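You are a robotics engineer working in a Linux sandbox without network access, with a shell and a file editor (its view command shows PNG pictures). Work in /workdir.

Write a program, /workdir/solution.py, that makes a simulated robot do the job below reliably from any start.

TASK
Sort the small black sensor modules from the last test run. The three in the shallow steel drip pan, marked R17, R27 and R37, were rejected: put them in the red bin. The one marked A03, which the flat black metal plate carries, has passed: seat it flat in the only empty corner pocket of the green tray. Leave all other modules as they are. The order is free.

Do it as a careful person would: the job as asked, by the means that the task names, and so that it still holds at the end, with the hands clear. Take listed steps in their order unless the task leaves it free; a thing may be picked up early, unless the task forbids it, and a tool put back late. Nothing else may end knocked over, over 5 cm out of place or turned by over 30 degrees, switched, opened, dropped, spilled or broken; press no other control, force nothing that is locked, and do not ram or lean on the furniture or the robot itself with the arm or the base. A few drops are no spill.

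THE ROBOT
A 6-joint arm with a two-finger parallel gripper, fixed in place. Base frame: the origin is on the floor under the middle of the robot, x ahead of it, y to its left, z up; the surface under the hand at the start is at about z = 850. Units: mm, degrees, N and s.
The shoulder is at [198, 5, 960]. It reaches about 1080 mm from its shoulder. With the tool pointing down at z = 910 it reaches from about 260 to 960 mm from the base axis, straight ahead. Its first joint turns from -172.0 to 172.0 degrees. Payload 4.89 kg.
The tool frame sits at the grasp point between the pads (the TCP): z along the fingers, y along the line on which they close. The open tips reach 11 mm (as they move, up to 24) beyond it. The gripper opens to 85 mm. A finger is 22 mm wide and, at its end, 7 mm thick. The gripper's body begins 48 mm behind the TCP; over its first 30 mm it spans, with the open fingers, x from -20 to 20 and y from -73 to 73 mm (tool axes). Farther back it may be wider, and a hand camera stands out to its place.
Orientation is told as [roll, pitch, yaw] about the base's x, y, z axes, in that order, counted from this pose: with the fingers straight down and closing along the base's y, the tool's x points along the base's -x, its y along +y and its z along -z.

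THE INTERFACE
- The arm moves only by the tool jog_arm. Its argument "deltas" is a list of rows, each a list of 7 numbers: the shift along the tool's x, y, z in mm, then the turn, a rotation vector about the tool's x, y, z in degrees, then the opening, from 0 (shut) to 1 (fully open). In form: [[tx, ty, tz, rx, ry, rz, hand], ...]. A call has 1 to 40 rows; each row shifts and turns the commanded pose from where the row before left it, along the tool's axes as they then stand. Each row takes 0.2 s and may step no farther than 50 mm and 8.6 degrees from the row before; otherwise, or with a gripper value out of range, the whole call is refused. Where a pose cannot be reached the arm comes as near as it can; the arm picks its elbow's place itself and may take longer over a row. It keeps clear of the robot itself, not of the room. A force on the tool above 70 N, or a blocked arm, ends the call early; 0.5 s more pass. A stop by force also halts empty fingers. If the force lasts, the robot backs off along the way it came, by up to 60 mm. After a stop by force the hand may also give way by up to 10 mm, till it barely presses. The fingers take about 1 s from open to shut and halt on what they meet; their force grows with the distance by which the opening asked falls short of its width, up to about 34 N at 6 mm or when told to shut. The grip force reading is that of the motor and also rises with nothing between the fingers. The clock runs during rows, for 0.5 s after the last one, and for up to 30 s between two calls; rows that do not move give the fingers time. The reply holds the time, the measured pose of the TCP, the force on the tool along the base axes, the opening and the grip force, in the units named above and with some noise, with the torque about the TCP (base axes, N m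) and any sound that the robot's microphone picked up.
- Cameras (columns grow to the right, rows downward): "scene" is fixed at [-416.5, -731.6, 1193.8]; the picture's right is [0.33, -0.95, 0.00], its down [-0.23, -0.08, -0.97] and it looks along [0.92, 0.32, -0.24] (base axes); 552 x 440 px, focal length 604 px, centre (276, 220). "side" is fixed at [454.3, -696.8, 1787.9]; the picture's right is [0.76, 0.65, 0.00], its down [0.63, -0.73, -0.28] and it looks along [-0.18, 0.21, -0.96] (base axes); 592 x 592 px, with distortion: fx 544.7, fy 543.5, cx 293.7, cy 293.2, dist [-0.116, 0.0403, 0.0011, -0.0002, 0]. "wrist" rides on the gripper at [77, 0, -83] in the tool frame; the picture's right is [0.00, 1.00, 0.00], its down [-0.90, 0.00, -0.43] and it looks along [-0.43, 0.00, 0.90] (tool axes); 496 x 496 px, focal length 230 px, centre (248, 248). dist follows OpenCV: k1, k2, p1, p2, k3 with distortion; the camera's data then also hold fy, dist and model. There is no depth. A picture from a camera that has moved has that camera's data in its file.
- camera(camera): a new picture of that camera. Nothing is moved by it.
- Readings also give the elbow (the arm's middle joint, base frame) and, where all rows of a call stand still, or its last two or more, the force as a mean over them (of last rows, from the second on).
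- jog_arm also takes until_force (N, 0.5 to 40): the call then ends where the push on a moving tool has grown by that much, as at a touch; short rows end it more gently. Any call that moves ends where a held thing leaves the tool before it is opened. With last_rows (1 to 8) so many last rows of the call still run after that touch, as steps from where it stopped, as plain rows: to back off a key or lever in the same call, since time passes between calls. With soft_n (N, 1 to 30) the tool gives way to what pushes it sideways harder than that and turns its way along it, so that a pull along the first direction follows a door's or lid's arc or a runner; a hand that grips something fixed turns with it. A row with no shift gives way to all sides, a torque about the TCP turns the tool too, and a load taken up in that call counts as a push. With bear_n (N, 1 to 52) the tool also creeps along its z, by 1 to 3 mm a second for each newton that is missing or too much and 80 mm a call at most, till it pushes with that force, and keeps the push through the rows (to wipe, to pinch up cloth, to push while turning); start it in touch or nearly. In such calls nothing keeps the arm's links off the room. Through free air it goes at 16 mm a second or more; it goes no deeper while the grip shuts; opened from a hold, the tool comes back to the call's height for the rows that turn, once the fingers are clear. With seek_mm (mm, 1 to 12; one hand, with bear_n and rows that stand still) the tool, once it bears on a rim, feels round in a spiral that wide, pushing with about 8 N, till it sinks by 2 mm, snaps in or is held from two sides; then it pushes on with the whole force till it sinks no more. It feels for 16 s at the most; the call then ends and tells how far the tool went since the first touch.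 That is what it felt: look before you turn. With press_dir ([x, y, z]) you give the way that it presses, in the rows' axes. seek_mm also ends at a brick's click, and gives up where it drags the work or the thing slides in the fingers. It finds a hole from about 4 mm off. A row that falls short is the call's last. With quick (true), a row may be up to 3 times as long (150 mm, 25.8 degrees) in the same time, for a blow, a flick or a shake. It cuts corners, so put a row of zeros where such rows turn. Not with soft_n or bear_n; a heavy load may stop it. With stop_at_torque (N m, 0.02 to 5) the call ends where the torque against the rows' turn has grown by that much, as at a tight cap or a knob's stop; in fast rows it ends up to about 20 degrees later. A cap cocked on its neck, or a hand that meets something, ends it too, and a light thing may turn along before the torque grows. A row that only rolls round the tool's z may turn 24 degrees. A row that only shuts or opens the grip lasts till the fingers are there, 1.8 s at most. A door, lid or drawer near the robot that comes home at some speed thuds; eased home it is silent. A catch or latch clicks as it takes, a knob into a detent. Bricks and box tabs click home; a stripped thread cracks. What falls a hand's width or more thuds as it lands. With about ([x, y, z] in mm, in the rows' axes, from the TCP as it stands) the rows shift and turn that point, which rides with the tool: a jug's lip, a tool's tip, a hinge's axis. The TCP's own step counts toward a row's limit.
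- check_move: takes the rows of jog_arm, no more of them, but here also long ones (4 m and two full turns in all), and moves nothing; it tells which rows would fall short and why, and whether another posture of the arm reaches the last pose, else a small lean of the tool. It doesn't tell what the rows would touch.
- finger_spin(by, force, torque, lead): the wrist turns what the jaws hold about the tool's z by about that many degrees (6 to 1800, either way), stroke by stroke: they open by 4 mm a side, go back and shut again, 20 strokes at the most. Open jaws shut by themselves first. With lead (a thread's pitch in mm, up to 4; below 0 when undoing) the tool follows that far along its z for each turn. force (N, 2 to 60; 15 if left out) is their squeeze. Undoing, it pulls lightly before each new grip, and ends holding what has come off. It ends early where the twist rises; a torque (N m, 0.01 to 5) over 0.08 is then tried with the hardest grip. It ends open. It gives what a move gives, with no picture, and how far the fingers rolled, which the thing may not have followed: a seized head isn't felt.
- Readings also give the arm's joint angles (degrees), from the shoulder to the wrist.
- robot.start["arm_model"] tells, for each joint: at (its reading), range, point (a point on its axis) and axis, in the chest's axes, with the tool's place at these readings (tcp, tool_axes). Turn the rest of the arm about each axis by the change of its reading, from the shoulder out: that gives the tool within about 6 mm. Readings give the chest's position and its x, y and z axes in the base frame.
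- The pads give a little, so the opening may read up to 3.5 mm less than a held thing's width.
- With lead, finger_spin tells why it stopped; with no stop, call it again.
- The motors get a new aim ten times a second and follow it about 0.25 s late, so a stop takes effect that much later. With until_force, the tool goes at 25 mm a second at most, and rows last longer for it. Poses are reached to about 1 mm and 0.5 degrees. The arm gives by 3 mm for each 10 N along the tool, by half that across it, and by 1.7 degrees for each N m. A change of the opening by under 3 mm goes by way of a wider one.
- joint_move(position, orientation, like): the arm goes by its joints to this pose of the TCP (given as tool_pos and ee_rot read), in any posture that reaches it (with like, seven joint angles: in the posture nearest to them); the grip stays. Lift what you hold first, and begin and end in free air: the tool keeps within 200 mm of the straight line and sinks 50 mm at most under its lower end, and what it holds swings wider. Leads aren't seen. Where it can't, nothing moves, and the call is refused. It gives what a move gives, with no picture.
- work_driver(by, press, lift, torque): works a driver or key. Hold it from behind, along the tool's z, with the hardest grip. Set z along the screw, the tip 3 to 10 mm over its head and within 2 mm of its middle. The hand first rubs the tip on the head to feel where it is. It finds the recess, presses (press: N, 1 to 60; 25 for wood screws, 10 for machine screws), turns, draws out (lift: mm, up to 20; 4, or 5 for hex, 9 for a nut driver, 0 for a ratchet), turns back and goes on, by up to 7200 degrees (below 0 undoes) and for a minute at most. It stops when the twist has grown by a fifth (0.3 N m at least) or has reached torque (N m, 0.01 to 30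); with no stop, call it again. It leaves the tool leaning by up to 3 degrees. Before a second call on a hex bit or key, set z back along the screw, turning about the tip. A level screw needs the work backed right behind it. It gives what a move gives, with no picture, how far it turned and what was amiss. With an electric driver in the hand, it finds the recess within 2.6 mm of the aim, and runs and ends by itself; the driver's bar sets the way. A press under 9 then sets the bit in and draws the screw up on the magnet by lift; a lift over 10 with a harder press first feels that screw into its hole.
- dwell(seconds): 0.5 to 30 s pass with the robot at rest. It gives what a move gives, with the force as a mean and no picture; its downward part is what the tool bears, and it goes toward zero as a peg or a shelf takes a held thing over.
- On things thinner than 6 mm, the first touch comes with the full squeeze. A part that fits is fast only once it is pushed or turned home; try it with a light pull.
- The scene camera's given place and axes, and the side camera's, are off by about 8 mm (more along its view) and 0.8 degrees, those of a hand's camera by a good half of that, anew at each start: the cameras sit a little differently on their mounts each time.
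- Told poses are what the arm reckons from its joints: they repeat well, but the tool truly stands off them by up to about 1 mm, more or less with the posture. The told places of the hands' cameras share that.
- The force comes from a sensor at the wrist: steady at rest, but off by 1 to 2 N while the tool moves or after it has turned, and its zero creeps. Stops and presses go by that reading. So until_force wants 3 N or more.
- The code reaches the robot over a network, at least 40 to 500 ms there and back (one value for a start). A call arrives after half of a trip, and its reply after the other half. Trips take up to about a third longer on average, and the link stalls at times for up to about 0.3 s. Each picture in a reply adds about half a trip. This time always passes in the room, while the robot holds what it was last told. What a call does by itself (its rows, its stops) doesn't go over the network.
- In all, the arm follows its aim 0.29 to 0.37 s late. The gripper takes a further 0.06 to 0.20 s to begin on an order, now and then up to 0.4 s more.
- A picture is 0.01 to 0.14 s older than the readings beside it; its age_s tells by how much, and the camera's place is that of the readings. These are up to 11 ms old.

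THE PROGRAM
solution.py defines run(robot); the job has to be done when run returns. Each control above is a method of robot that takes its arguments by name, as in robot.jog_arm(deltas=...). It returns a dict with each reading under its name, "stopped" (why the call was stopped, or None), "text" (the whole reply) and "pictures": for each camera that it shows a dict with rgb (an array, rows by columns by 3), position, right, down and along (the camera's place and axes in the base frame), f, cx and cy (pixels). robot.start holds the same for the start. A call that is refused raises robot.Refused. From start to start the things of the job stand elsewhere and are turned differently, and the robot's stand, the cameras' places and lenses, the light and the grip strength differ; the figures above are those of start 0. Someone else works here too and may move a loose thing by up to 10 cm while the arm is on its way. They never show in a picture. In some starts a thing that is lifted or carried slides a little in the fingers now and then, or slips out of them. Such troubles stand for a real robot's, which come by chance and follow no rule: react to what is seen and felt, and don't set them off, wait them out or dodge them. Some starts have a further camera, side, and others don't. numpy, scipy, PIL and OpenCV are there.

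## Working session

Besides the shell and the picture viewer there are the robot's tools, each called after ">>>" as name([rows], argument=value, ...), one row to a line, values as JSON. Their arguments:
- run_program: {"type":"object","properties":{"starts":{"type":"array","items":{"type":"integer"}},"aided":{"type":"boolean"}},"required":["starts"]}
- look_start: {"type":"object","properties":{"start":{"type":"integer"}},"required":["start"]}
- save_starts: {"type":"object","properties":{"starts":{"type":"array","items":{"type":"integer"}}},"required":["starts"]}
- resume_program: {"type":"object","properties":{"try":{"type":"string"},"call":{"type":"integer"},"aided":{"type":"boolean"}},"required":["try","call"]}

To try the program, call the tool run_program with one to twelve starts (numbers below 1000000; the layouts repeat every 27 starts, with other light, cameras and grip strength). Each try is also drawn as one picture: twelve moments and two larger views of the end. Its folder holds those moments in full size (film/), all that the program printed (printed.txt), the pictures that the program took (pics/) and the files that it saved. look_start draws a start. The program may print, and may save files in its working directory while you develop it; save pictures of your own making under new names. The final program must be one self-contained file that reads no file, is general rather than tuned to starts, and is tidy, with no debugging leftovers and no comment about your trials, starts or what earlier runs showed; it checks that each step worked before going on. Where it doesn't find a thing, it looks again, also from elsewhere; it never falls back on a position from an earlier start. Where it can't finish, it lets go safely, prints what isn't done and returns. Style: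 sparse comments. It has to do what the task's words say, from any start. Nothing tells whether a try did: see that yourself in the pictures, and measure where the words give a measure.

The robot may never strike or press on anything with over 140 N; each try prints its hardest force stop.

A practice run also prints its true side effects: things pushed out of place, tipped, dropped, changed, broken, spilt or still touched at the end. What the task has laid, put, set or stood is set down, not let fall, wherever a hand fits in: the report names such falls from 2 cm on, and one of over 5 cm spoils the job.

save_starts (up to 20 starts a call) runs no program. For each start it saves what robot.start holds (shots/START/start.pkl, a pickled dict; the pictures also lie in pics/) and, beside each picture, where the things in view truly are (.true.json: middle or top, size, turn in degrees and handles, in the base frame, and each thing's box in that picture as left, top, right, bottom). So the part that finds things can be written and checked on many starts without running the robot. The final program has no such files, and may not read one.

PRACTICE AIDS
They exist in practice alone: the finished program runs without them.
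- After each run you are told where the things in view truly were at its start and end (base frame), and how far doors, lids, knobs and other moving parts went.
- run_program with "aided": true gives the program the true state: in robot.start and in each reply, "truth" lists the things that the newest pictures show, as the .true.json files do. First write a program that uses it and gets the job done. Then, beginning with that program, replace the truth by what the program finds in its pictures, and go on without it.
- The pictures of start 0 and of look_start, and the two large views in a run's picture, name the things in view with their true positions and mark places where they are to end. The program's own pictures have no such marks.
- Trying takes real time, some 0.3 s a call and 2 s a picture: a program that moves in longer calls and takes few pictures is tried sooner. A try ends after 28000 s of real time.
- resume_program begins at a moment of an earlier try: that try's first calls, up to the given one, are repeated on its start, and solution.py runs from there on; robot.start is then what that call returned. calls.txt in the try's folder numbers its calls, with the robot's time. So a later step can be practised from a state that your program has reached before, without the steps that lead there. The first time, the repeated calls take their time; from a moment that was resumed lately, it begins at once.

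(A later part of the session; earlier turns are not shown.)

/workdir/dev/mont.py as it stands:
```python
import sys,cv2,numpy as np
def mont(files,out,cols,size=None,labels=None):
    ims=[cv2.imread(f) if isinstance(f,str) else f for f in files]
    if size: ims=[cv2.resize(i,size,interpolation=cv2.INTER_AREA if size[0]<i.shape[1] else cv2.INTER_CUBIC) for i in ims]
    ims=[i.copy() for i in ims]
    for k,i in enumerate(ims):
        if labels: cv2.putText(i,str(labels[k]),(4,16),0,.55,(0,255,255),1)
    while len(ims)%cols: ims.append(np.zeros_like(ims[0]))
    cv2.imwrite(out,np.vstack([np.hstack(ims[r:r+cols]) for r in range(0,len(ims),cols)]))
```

View /tmp/a.png

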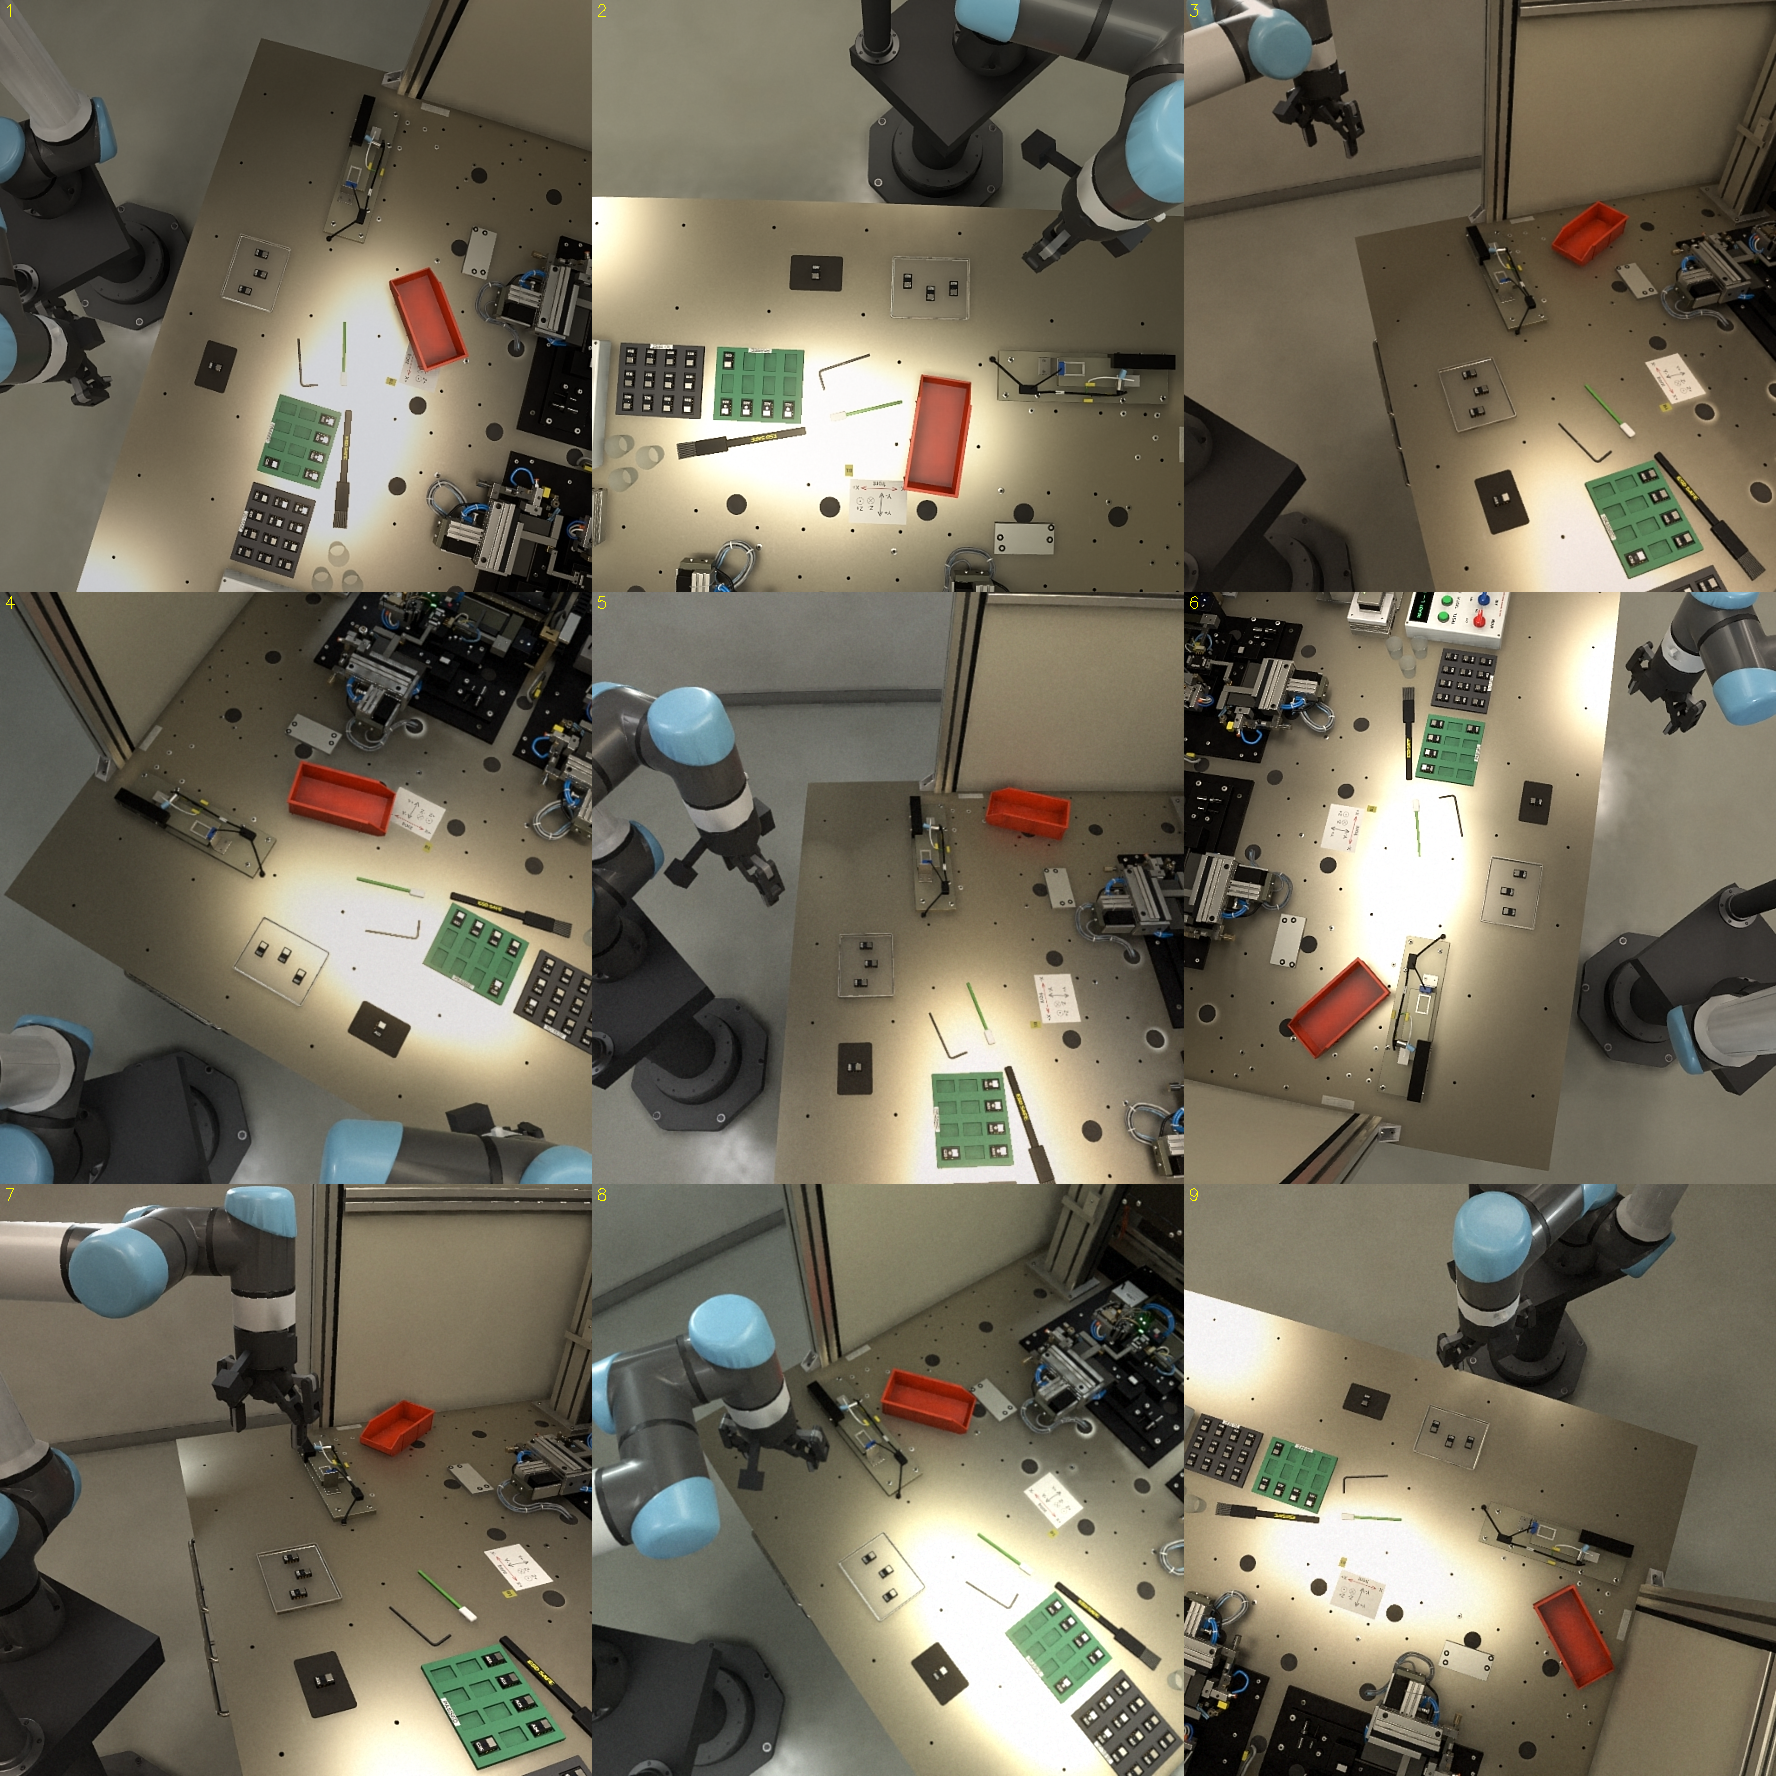

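View /tmp/b.png

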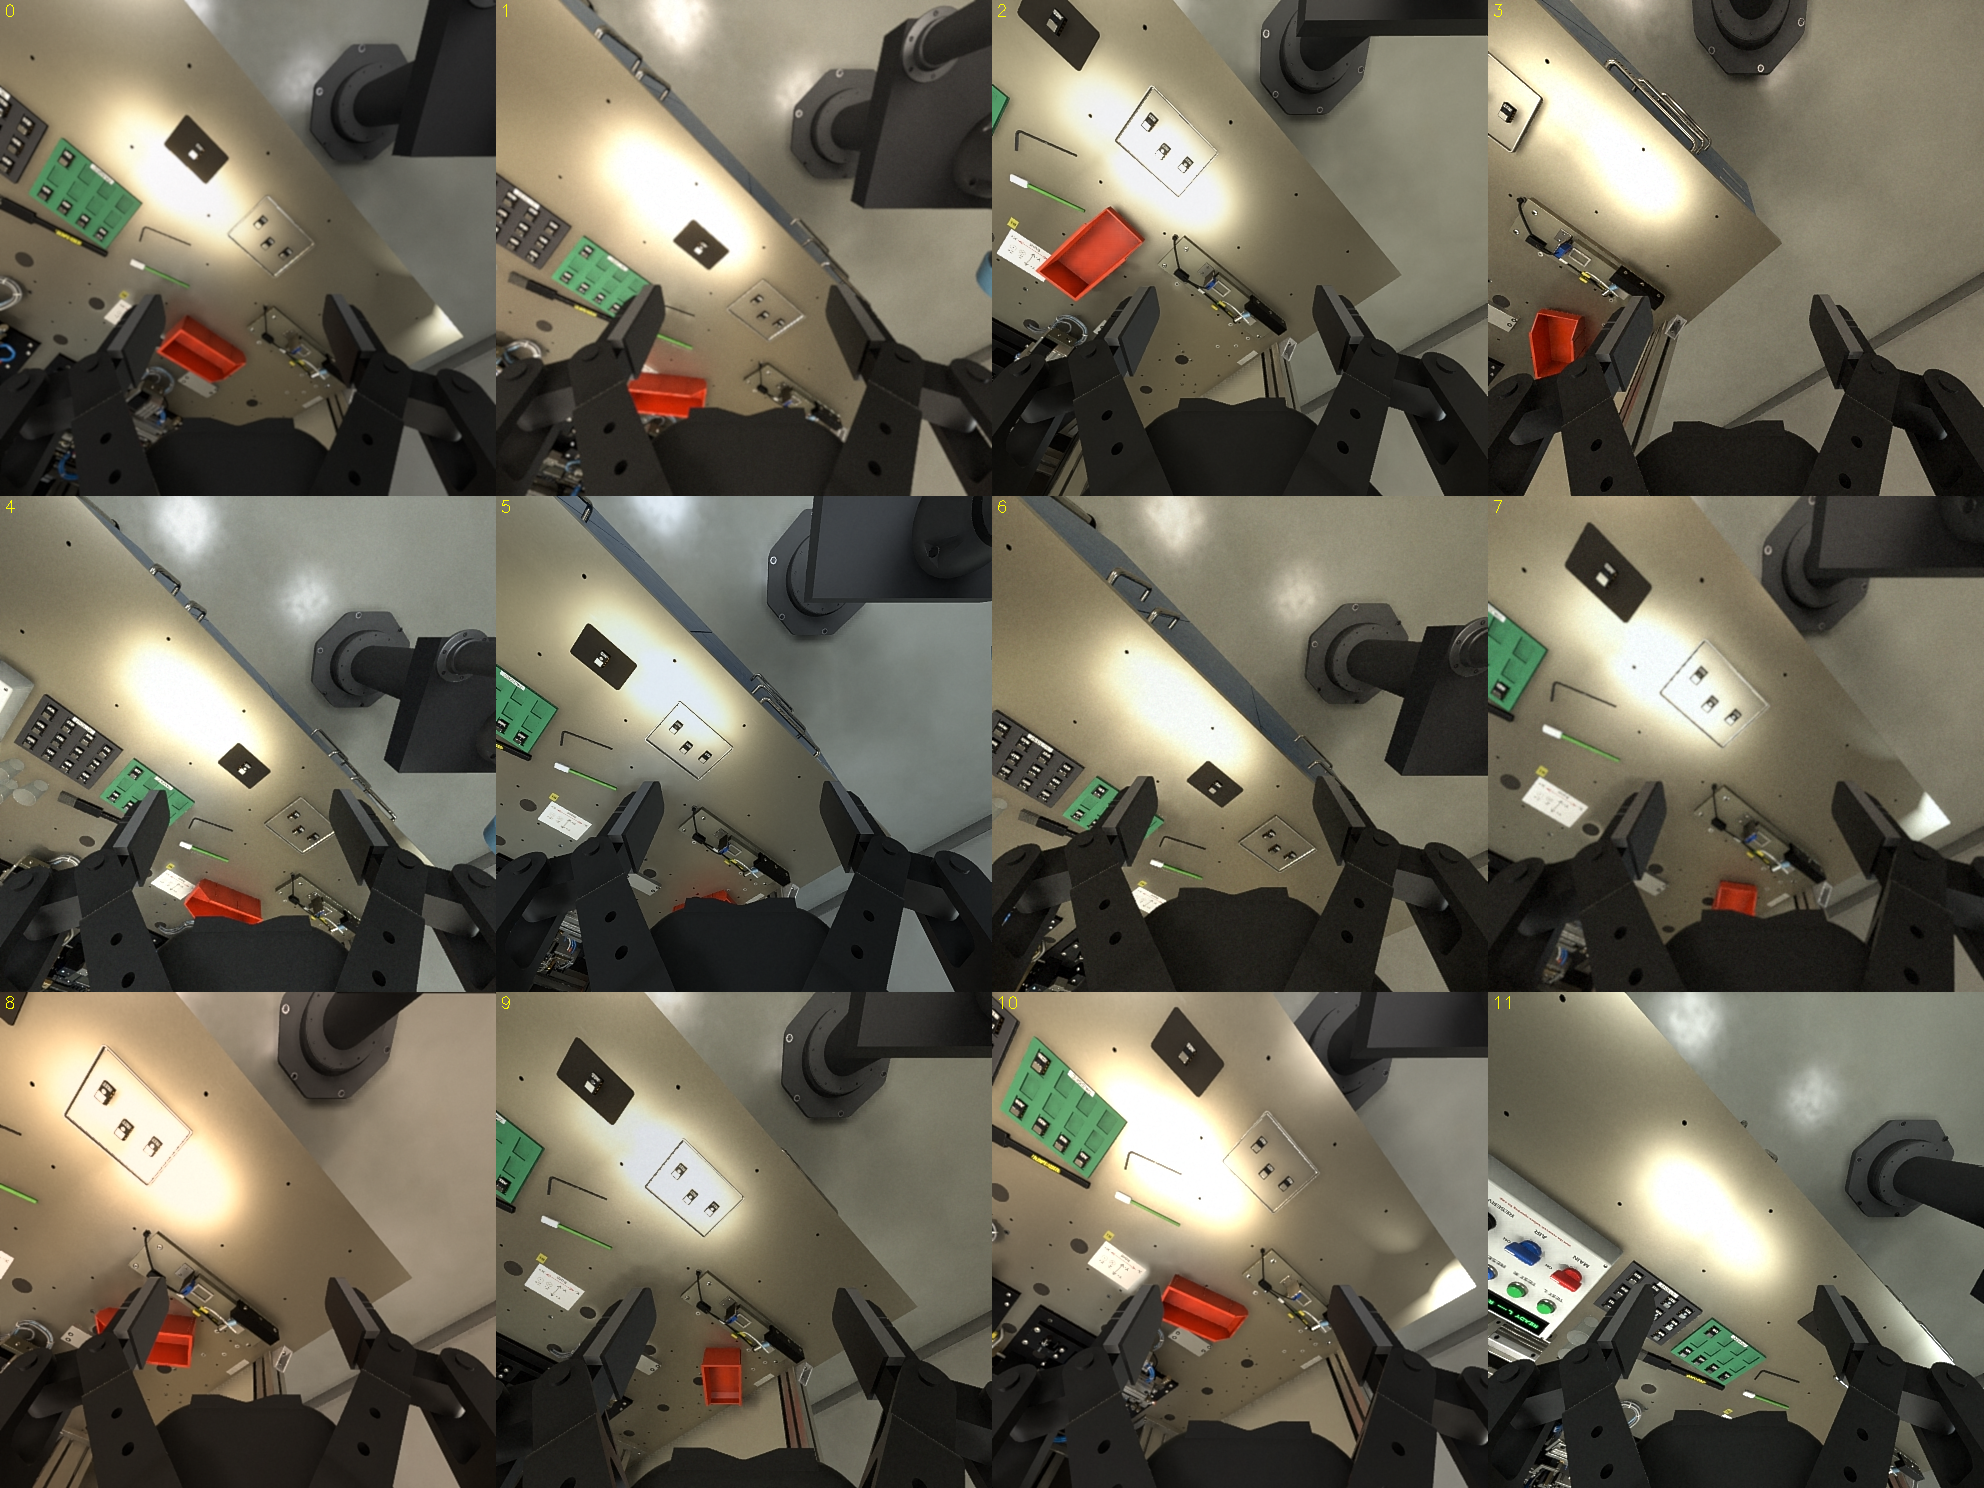

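```bash
cd /workdir/dev; python -c "
from mont import *
mont([f'../shots/{i}/pics/000_side.png' for i in range(10,30)],'/tmp/a.png',5,(400,400),range(10,30))
mont([f'../shots/{i}/pics/000_scene.png' for i in range(1,13)],'/tmp/b.png',3,None,range(1,13))
"
cd ..; python - <<'E'
import pickle,json,glob,os,numpy as np
allT={}
for i in sorted(int(x) for x in os.listdir('shots')):
    T={}
    for f in glob.glob(f'shots/{i}/pics/*.true.json'):
        for t in json.load(open(f))['things']:
            T[(t['name'],tuple(t.get('centre',t.get('top',[]))))]=t
    p=[np.array(k[1]) for k in T if 'pocket' in k[0]][0]
    u=np.array([1,1,0])/2**.5; v=np.array([1,-1,0])/2**.5
    for k,t in T.items():
        d=np.array(k[1])-p
        allT.setdefault(k[0],[]).append((i,round(d@u),round(d@v),k[1][2],t.get('yaw'),t.get('size')))
for k,v in allT.items():
    if 'bin' in k: print(k,[x[:3]+(x[4],) for x in v[:27]])
    else: print(k,sorted(set((round(x[1]/3)*3,round(x[2]/3)*3,x[3],x[4]) for x in v)),v[0][5])
E
```

```text
rejected sensor module [(195, -150, 858.0, -135.0), (195, -147, 858.0, -135.0), (198, -147, 858.0, -135.0), (234, -129, 858.0, -135.0), (237, -129, 858.0, -135.0), (237, -126, 858.0, -135.0), (276, -138, 858.0, -135.0)] [15.0, 26.0, 9.0]
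red reject bin [(0, 331, 163, 47.0), (1, 244, 207, 81.0), (2, 254, 108, 128.0), (3, 564, 243, 164.0), (4, 285, 175, -122.0), (5, 612, 245, 118.0), (6, 518, 152, 7.0), (7, 615, 214, 168.0), (8, 474, 159, -99.0), (9, 595, 173, 0.0), (10, 356, 173, 59.0), (11, 576, 159, 156.0), (12, 200, 234, 55.0), (13, 280, 226, -119.0), (14, 465, 137, -147.0), (15, 534, 176, -93.0), (16, 305, 127, 18.0), (17, 286, 202, -105.0), (18, 255, 144, -35.0), (19, 317, 164, 30.0), (20, 229, 225, 141.0), (21, 538, 233, -177.0), (22, 549, 221, 72.0), (23, 562, 248, 73.0), (24, 431, 199, -157.0), (25, 232, 216, -128.0), (26, 315, 155, 6.0)]
sensor module [(-285, 39, 857.0, -135.0), (-282, 0, 857.0, -135.0), (-282, 39, 857.0, -135.0), (-246, 0, 857.0, -135.0), (-246, 39, 857.0, -135.0), (-210, 0, 857.0, -135.0), (-210, 39, 857.0, -135.0), (-174, 0, 857.0, -135.0), (-174, 39, 857.0, -135.0), (-108, 0, 857.0, -135.0), (-72, 78, 857.0, -135.0), (-36, 78, 857.0, -135.0), (-36, 81, 857.0, -135.0), (0, 78, 857.0, -135.0), (0, 81, 857.0, -135.0), (36, -159, 857.0, -135.0)] [15.0, 26.0, 9.0]
green tray front left pocket [(0, 0, 853.0, -135.0)] [20.0, 30.0]
steel drip pan [(234, -138, 854.0, -135.0), (237, -138, 854.0, -135.0)] [136.0, 108.0, 8.0]
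black shim plate [(36, -159, 851.0, -135.0)] [92.0, 62.0, 3.0]
hex key [(96, 12, 852.0, -115.0)] [95.0, 36.0, 4.0]
foam swab [(132, 75, 854.0, -120.0)] [126.0, 14.0, 8.0]
green module tray [(-54, 39, 854.0, -135.0)] [152.0, 126.0, 7.0]
top drawer [(402, -96, 706.0, None), (402, -93, 706.0, None)] None
red main switch [(-357, 27, 905.0, None)] None
blue air valve [(-420, 27, 905.0, None), (-417, 27, 905.0, None)] None
black module tray [(-228, 39, 854.0, -135.0)] [152.0, 126.0, 7.0]
black reservoir valve [(-480, 27, 905.0, None)] None
red emergency stop [(-552, 24, 925.0, None)] None
```

View /tmp/a.png

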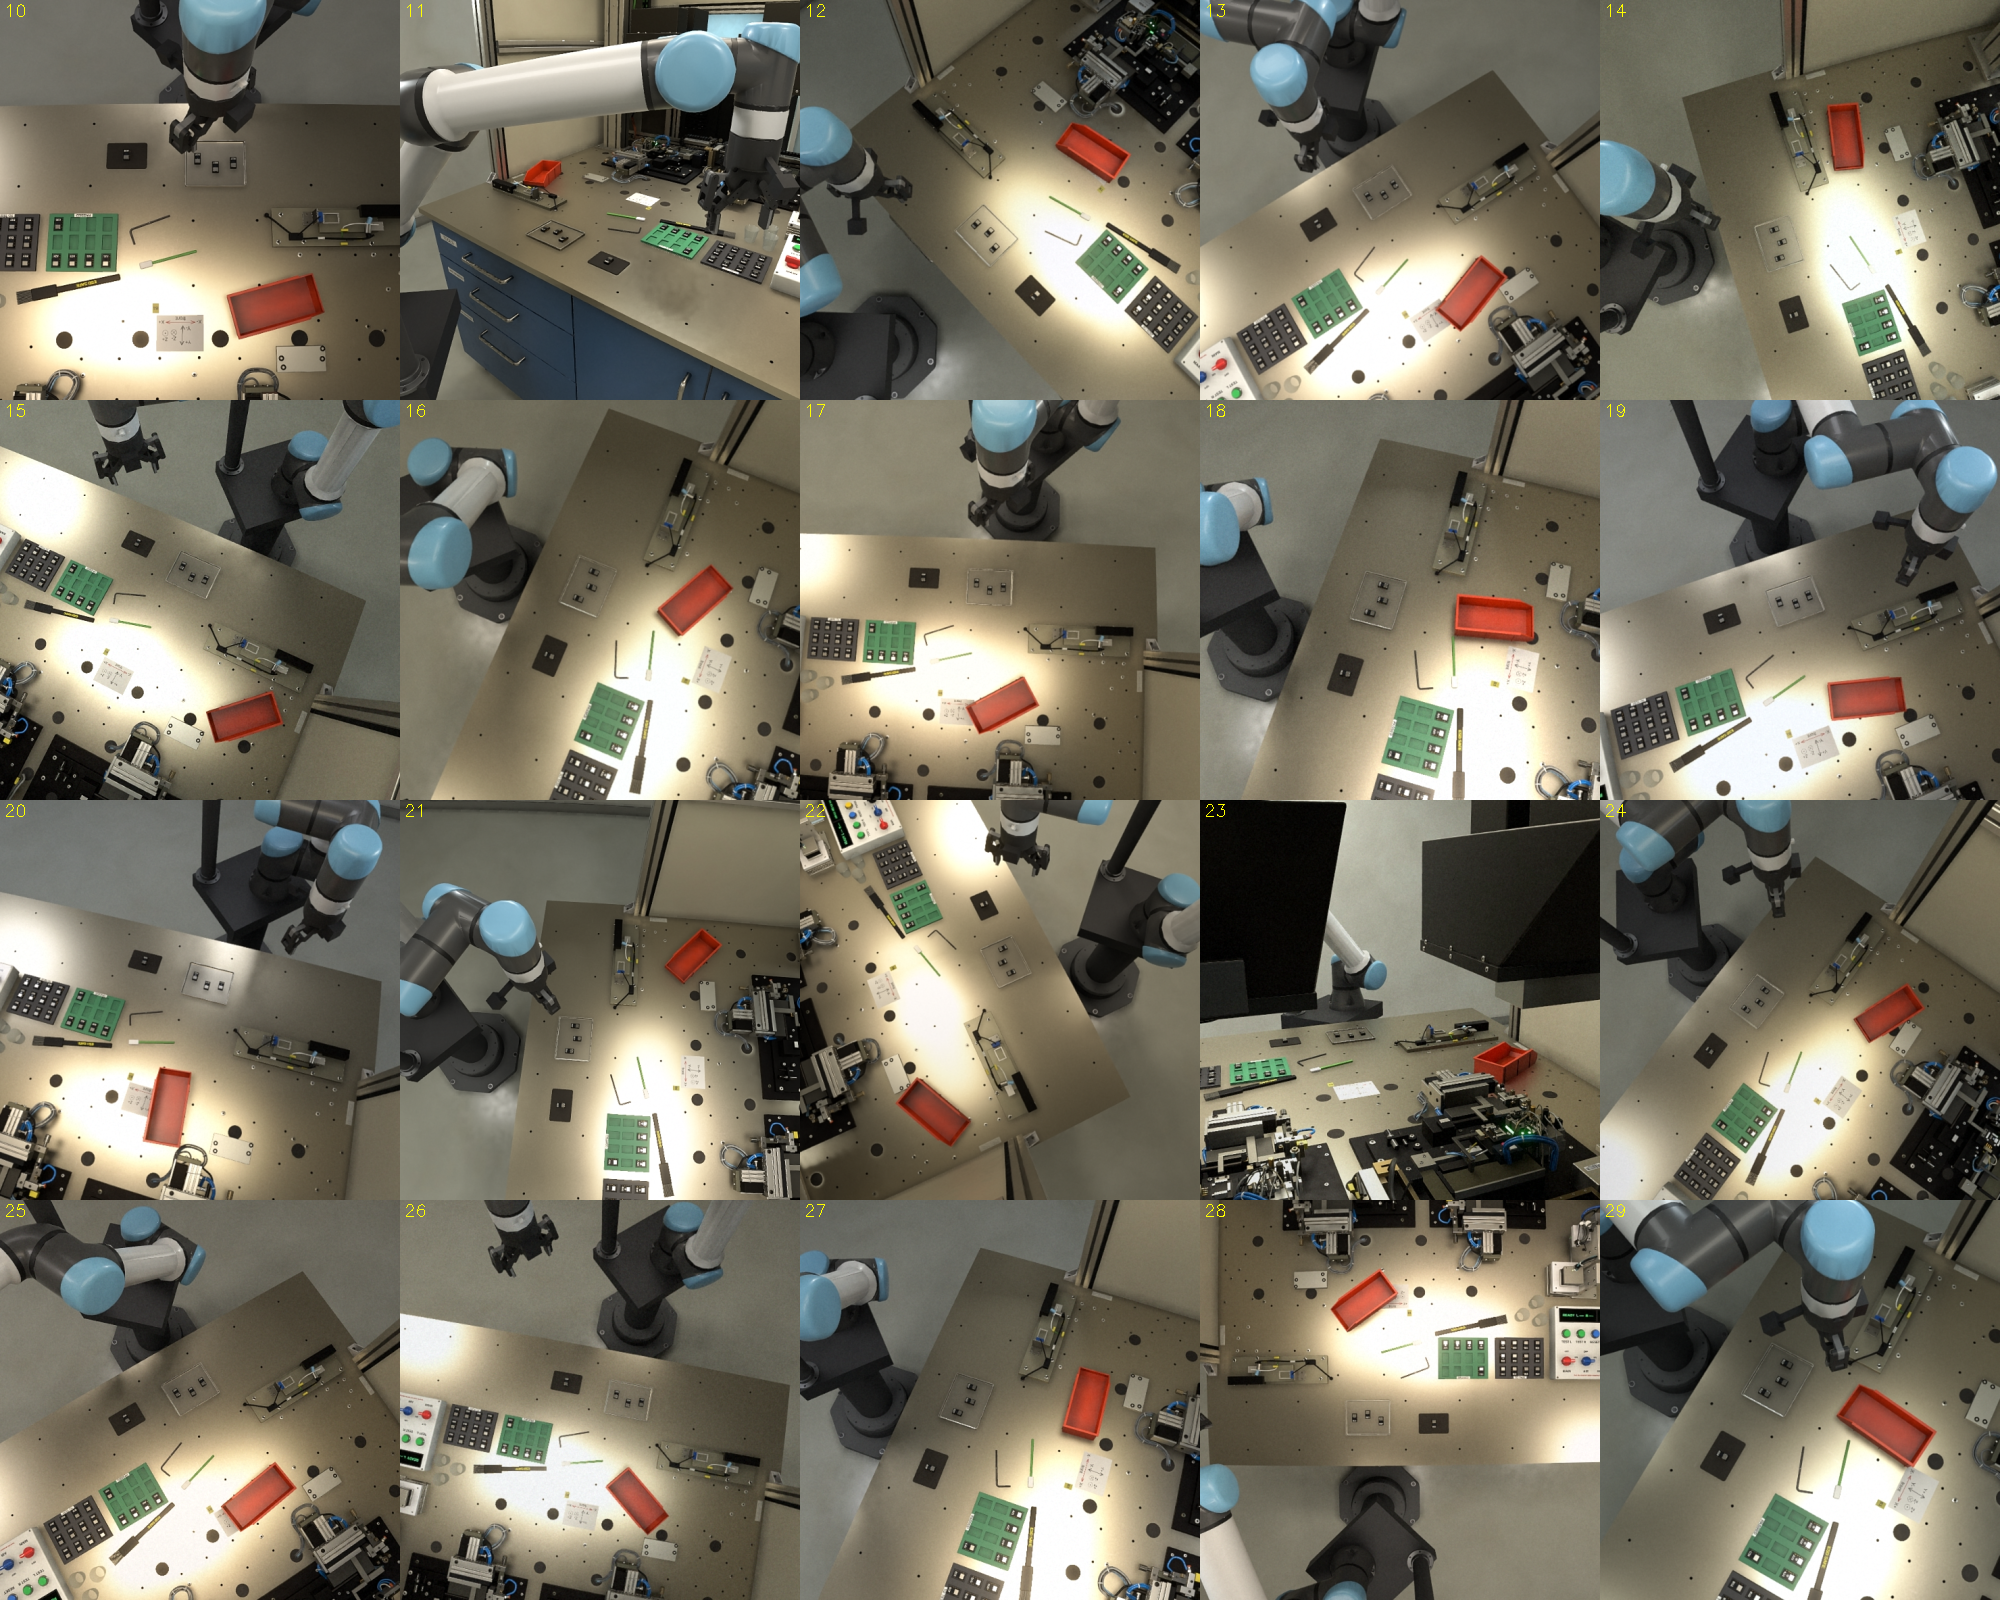

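View /tmp/b.png

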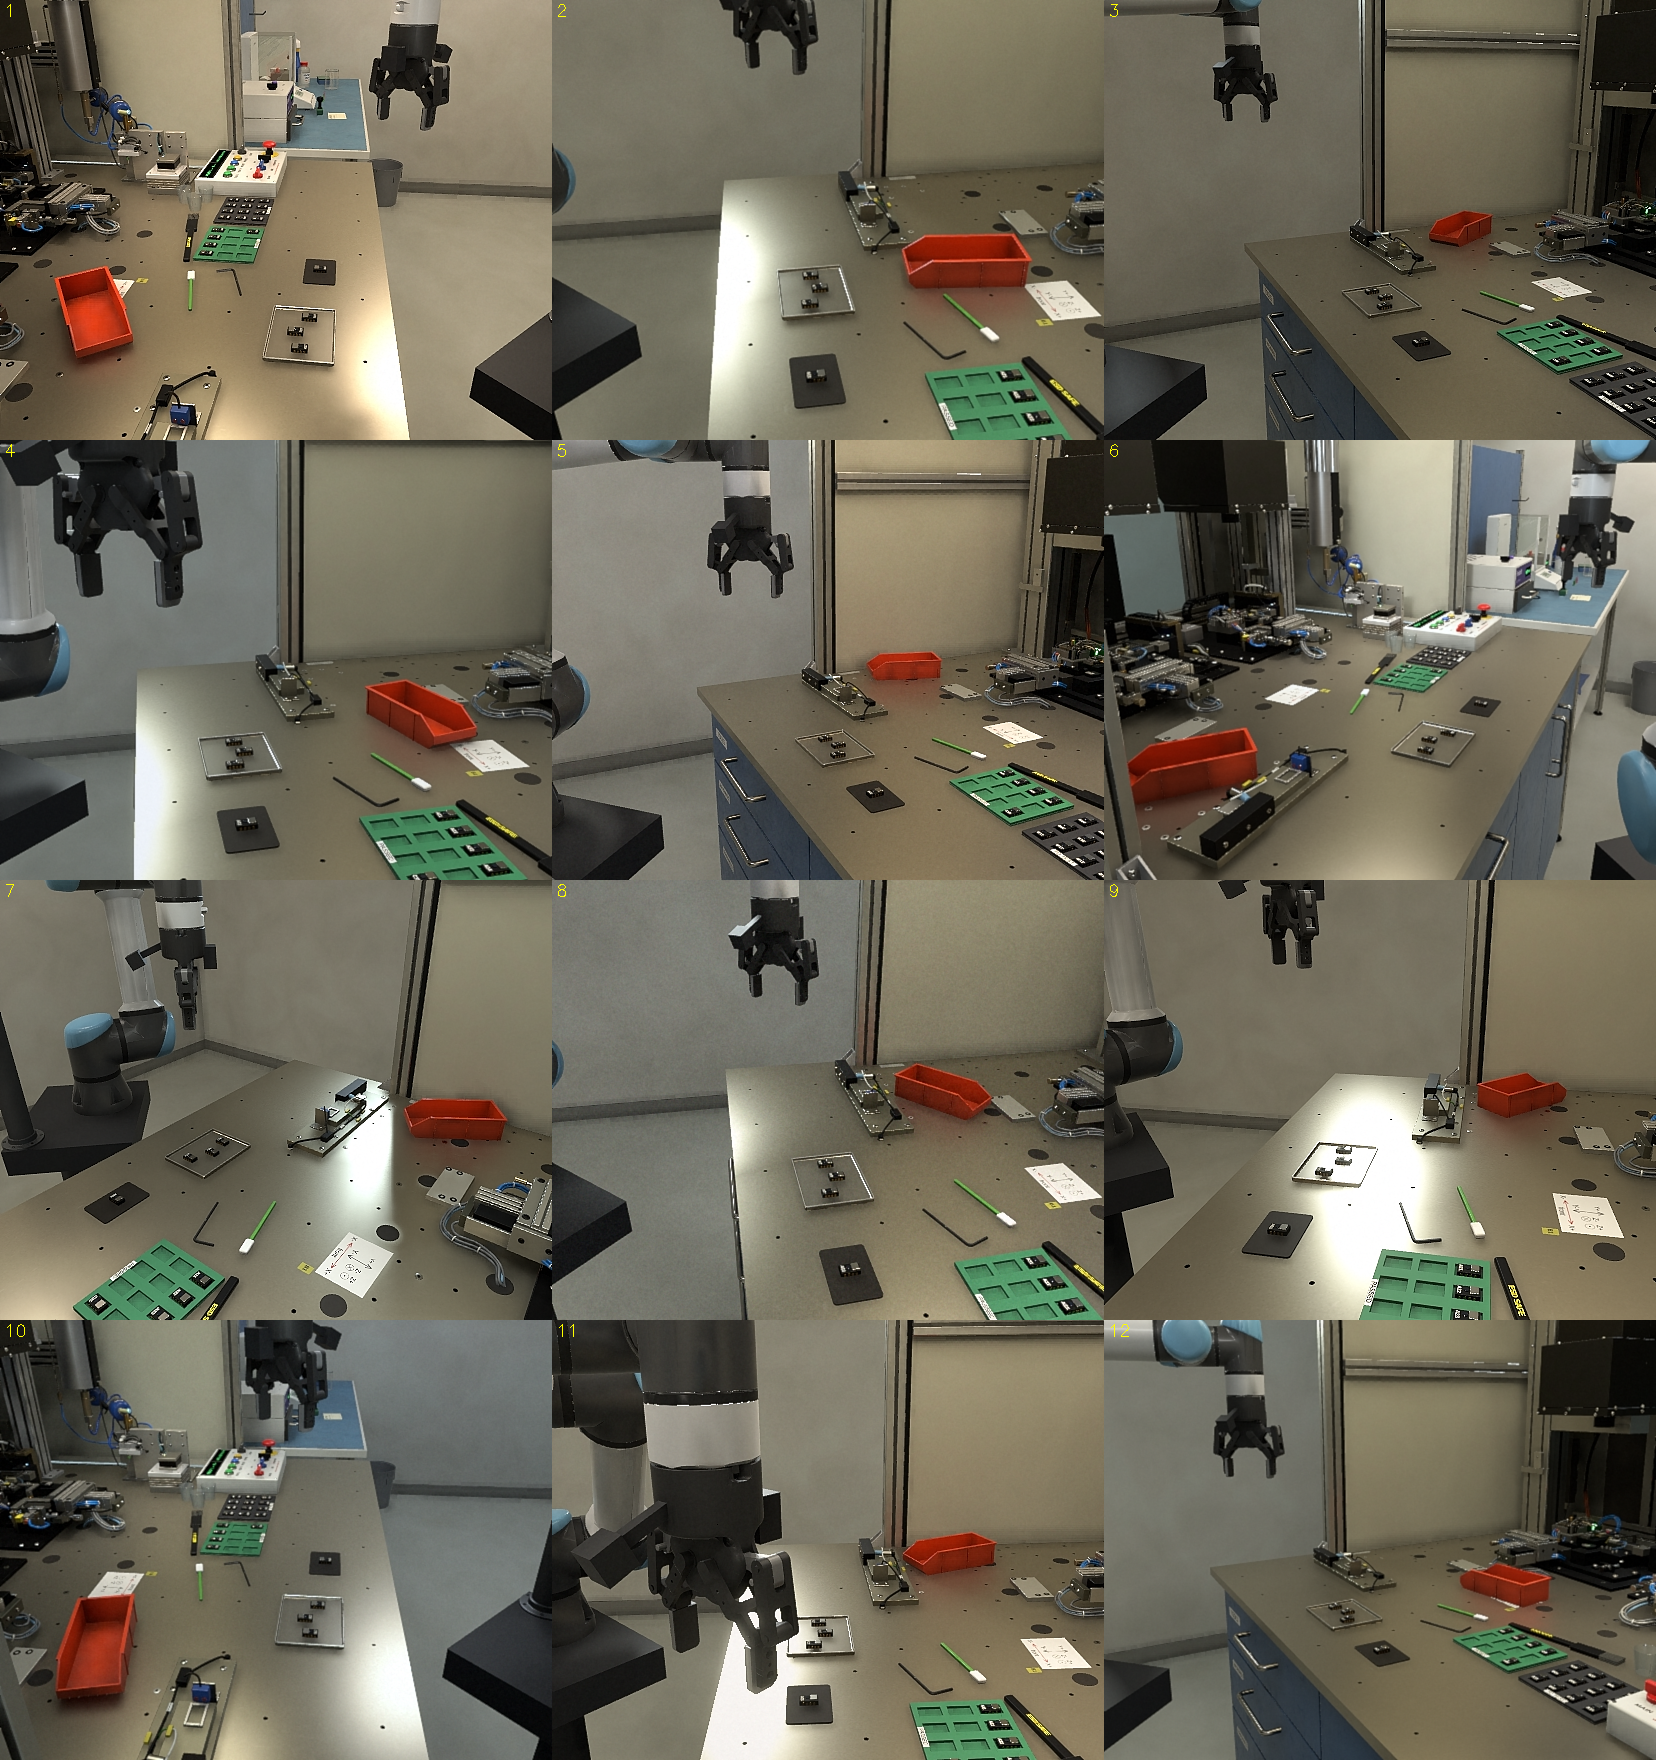

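```bash
cd /workdir; cat > solution.py <<'E'
import numpy as np, pickle, time
from scipy.spatial.transform import Rotation as Rot
R0=np.diag([-1.,1,-1])
def rot(rpy): return Rot.from_euler('xyz',rpy,degrees=True).as_matrix()@R0
class A:
    def __init__(s,robot):
        s.r=robot; s.last=robot.start; s.p=np.array(s.last['tool_pos']); s.R=rot(s.last['ee_rot']); s.g=1; s.log=[]
    def go(s,p,R=None,g=None,step=40,**kw):
        R=s.R if R is None else R; g=s.g if g is None else g; p=np.array(p,float)
        rv=Rot.from_matrix(s.R.T@R).as_rotvec(degrees=True)
        n=int(max(1,np.ceil(np.linalg.norm(p-s.p)/step),np.ceil(np.linalg.norm(rv)/8)))
        rows=[];Rc=s.R
        for i in range(n):
            rows.append([*(Rc.T@(p-s.p)/n),*(rv/n),g]); Rc=Rc@Rot.from_rotvec(rv/n,degrees=True).as_matrix()
        s.last=s.r.jog_arm(deltas=[[float(x) for x in r] for r in rows],**kw)
        print('go',p.round(1),s.last['tool_pos'],s.last['ee_rot'],s.last['force'],s.last['opening'],s.last['stopped'],s.last['clock'],list(s.last['pictures']))
        s.p,s.R,s.g=p,R,g
        if s.last['stopped']: s.p=np.array(s.last['tool_pos']); print(s.last['text'])
    def pic(s,tag):
        t=time.time()
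        r=s.r.camera(camera='wrist'); s.log.append((tag,r)); print(tag,r.get('tool_pos'),r.get('ee_rot'),r.get('clock'),time.time()-t)
        return r
def run(robot):
    a=A(robot)
    T=robot.start['truth']
    print(T)
    T=T['things'] if isinstance(T,dict) else T
    P=np.array([t['top'] for t in T if 'pocket' in t['name']][0]); P[2]=850
    u=np.array([1,1,0])/2**.5; v=np.array([1,-1,0])/2**.5; z=np.array([0,0,1.])
    R=rot([0,0,-45])
    a.go(P+120*u-50*v+300*z,R); print(a.last['text']); print(a.pic('survey')['text'])
    a.go(P+120*u-50*v+300*z,rot([0,20,-45])); a.pic('survey2')
    a.go(P-54*u+39*v+120*z,R); a.pic('tray120')
    a.go(P-54*u+80*v+70*z,R); a.pic('tray70')
    a.go(P+50*z,R); a.pic('pocket50')
    M=P+36*u-158*v
    a.go(M+100*z); a.pic('plate100')
    a.go(M+50*z); a.pic('plate50')
    a.go(M+50*z,g=.35); a.pic('plate50n')
    a.go(M+31*z,step=10); a.pic('plate31')
    a.go(M+31*z,g=0); print(a.last['text']); a.pic('grip')
    a.go(M+70*z,step=10); a.pic('held')
    a.go(P+50*z,step=25); a.pic('heldpocket')
    a.go(P+25*z,step=3,until_force=4); a.pic('seated')
    a.go(a.p,g=.3); a.pic('released')
    a.go(P+60*z); a.pic('after')
    M=P+236*u-128*v
    a.go(M+100*z,g=1); a.pic('pan100')
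    a.go(M+50*z); a.pic('pan50')
    a.go(M+50*z-100*u,g=.18)
    a.go(M+15*z-100*u,step=3,until_force=4)
    a.go(M+150*z-100*u,g=1)
    B=np.array([t['centre'] for t in T if 'bin' in t['name']][0]); B[2]=850
    a.go(B+150*z); a.pic('bin')
    a.go(P+300*u+50*v+300*z,rot([0,-20,20])); a.pic('wall')
    a.go(P+300*u+0*v+300*z,rot([0,-45,-30])); a.pic('hood')
    a.go(P+100*u+0*v+300*z,rot([0,-45,-30])); a.pic('hood2')
    pickle.dump(a.log,open('log.pkl','wb'))
E
```

```text
(no output)
```

>>> run_program(starts=[0], aided=true)

```text
start 0: the program ran to its end; ended at 52 s after 45 calls; force stops 0; side effects: none; picture: runs/003_start0/film.png
truly, at the start (base frame, mm): rejected sensor module middle [332.0, -445.0, 858.0], turned -135.0 degrees; red reject bin middle [584.0, -619.0, 875.0], turned 47.0 degrees; rejected sensor module middle [311.0, -481.0, 858.0], turned -135.0 degrees; rejected sensor module middle [269.0, -495.0, 858.0], turned -135.0 degrees; sensor module middle [149.0, -601.0, 857.0], turned -135.0 degrees; green tray front left pocket top [235.0, -738.0, 853.0], turned -135.0 degrees; steel drip pan middle [304.0, -474.0, 854.0], turned -135.0 degrees; black shim plate middle [149.0, -601.0, 851.0], turned -135.0 degrees; hex key middle [311.0, -679.0, 852.0], turned -115.0 degrees; foam swab middle [382.0, -697.0, 854.0], turned -120.0 degrees; sensor module middle [291.0, -795.0, 857.0], turned -135.0 degrees; green module tray middle [225.0, -805.0, 854.0], turned -135.0 degrees; sensor module middle [159.0, -815.0, 857.0], turned -135.0 degrees; sensor module middle [266.0, -820.0, 857.0], turned -135.0 degrees
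truly, at the end (base frame, mm): rejected sensor module middle [332.0, -445.0, 858.0], turned -135.0 degrees; red reject bin middle [584.0, -619.0, 875.0], turned 47.0 degrees; rejected sensor module middle [311.0, -481.0, 858.0], turned -135.0 degrees; rejected sensor module middle [269.0, -495.0, 858.0], turned -135.0 degrees; sensor module middle [236.0, -738.0, 857.0], turned -135.0 degrees; green tray front left pocket top [235.0, -738.0, 853.0], turned -135.0 degrees; hex key middle [311.0, -679.0, 852.0], turned -115.0 degrees; foam swab middle [382.0, -697.0, 854.0], turned -120.0 degrees; sensor module middle [291.0, -795.0, 857.0], turned -135.0 degrees; sensor module middle [266.0, -820.0, 857.0], turned -135.0 degrees; green module tray middle [225.0, -805.0, 854.0], turned -135.0 degrees; black shim plate middle [149.0, -601.0, 851.0], turned -135.0 degrees; sensor module middle [240.0, -845.0, 857.0], turned -135.0 degrees; steel drip pan middle [304.0, -474.0, 854.0], turned -135.0 degrees; sensor module middle [159.0, -815.0, 857.0], turned -135.0 degrees; sensor module middle [215.0, -871.0, 857.0], turned -135.0 degrees
truly, parts that move: top drawer slides from 0 (shut) to 380 (open) mm: 0 at the start, 0 to 0 on the way, 0 at the end; left station flow knob turns from 0 (shut) to 270 (open) degrees: 0 at the start, 0 to 0 on the way, 0 at the end; left station micrometer knob turns from 0 (shut) to 4320 (open) degrees: 0 at the start, 0 to 0 on the way, 0 at the end
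ints allow a turn about the tool's z of: [210.0, -130.0]
chest position: [0.1, -0.0, 960.1]
chest axes: [[1.0, 0.0, 0.0], [0.0, 1.0, 0.0], [0.0, 0.0, 1.0]]
stopped in row 9: the force on the tool changed by as much as was asked; the commanded pose now lies on the row's line, as far along as the tool got
seated None None None 1.1521234512329102
go [ 235.5 -738.2  881.9] [235.5, -738.2, 882.0] [0.1, -0.2, -45.2] [0.4, -0.3, -0.2] 25.9 None 28.0 []
released None None None 0.9265153408050537
go [ 235. -738.  910.] [234.6, -738.3, 910.1] [0.1, -0.2, -45.2] [-0.4, 0.3, -0.9] 25.9 None 29.3 []
after None None None 1.1105973720550537
go [ 311.4 -480.6  950. ] [310.9, -480.3, 949.5] [0.0, -0.2, -45.2] [0.3, 0.1, -0.8] 85.0 None 32.0 []
pan100 None None None 0.9207828044891357
go [ 311.4 -480.6  900. ] [310.9, -480.9, 899.9] [0.1, -0.1, -45.2] [0.4, 0.7, 0.2] 85.0 None 33.5 []
pan50 None None None 0.8405711650848389
go [ 240.7 -551.3  900. ] [240.3, -551.7, 899.7] [-0.1, 0.0, -45.2] [0.4, 0.4, 0.3] 14.8 None 35.4 []
go [ 240.7 -551.3  865. ] [240.0, -551.8, 874.4] [0.0, 0.1, -45.1] [0.2, -0.4, 0.9] 14.8 stopped in row 11: the force on the tool changed by as much as was asked; the commanded pose now lies on the row's line, as far along as the tool got 38.3 []
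clock: 38.3
tool_pos: [240.0, -551.8, 874.4]
ee_rot: [0.0, 0.1, -45.1]
force: [0.2, -0.4, 0.9]
torque: [0.03, 0.02, 0.01]
opening: 14.8
grip_force: 0.1
joint angles: [-85.3, 21.3, 0.0, 106.3, 127.6, 90.0, -40.1]
elbow: [80.0, -153.0, 1356.1]
joints allow a turn about the tool's z of: [210.0, -130.0]
chest position: [0.1, -0.0, 960.1]
chest axes: [[1.0, 0.0, 0.0], [0.0, 1.0, 0.0], [0.0, 0.0, 1.0]]
stopped in row 11: the force on the tool changed by as much as was asked; the commanded pose now lies on the row's line, as far along as the tool got
go [ 240.7 -551.3 1000. ] [240.9, -550.1, 1000.3] [-0.1, -0.1, -45.1] [0.6, -0.5, -0.3] 85.3 None 39.9 []
go [ 584. -619. 1000.] [583.8, -619.0, 1001.5] [-0.1, -0.2, -45.2] [-0.3, -0.2, 0.2] 85.3 None 43.4 []
bin None None None 1.2414417266845703
go [ 482.5 -561.2 1150. ] [483.4, -560.6, 1149.8] [-0.2, -20.0, 20.0] [-1.9, -0.9, 0.7] 85.3 None 47.2 []
wall None None None 0.9766800403594971
go [ 447.1 -525.9 1150. ] [448.4, -524.9, 1149.9] [0.1, -45.3, -30.0] [-1.3, 0.0, 1.9] 85.3 None 49.7 []
hood None None None 2.2568857669830322
go [ 305.7 -667.3 1150. ] [306.2, -666.6, 1149.9] [0.3, -45.2, -29.8] [-0.8, -0.5, 1.0] 85.3 None 51.8 []
hood2 None None None 1.134688138961792
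```

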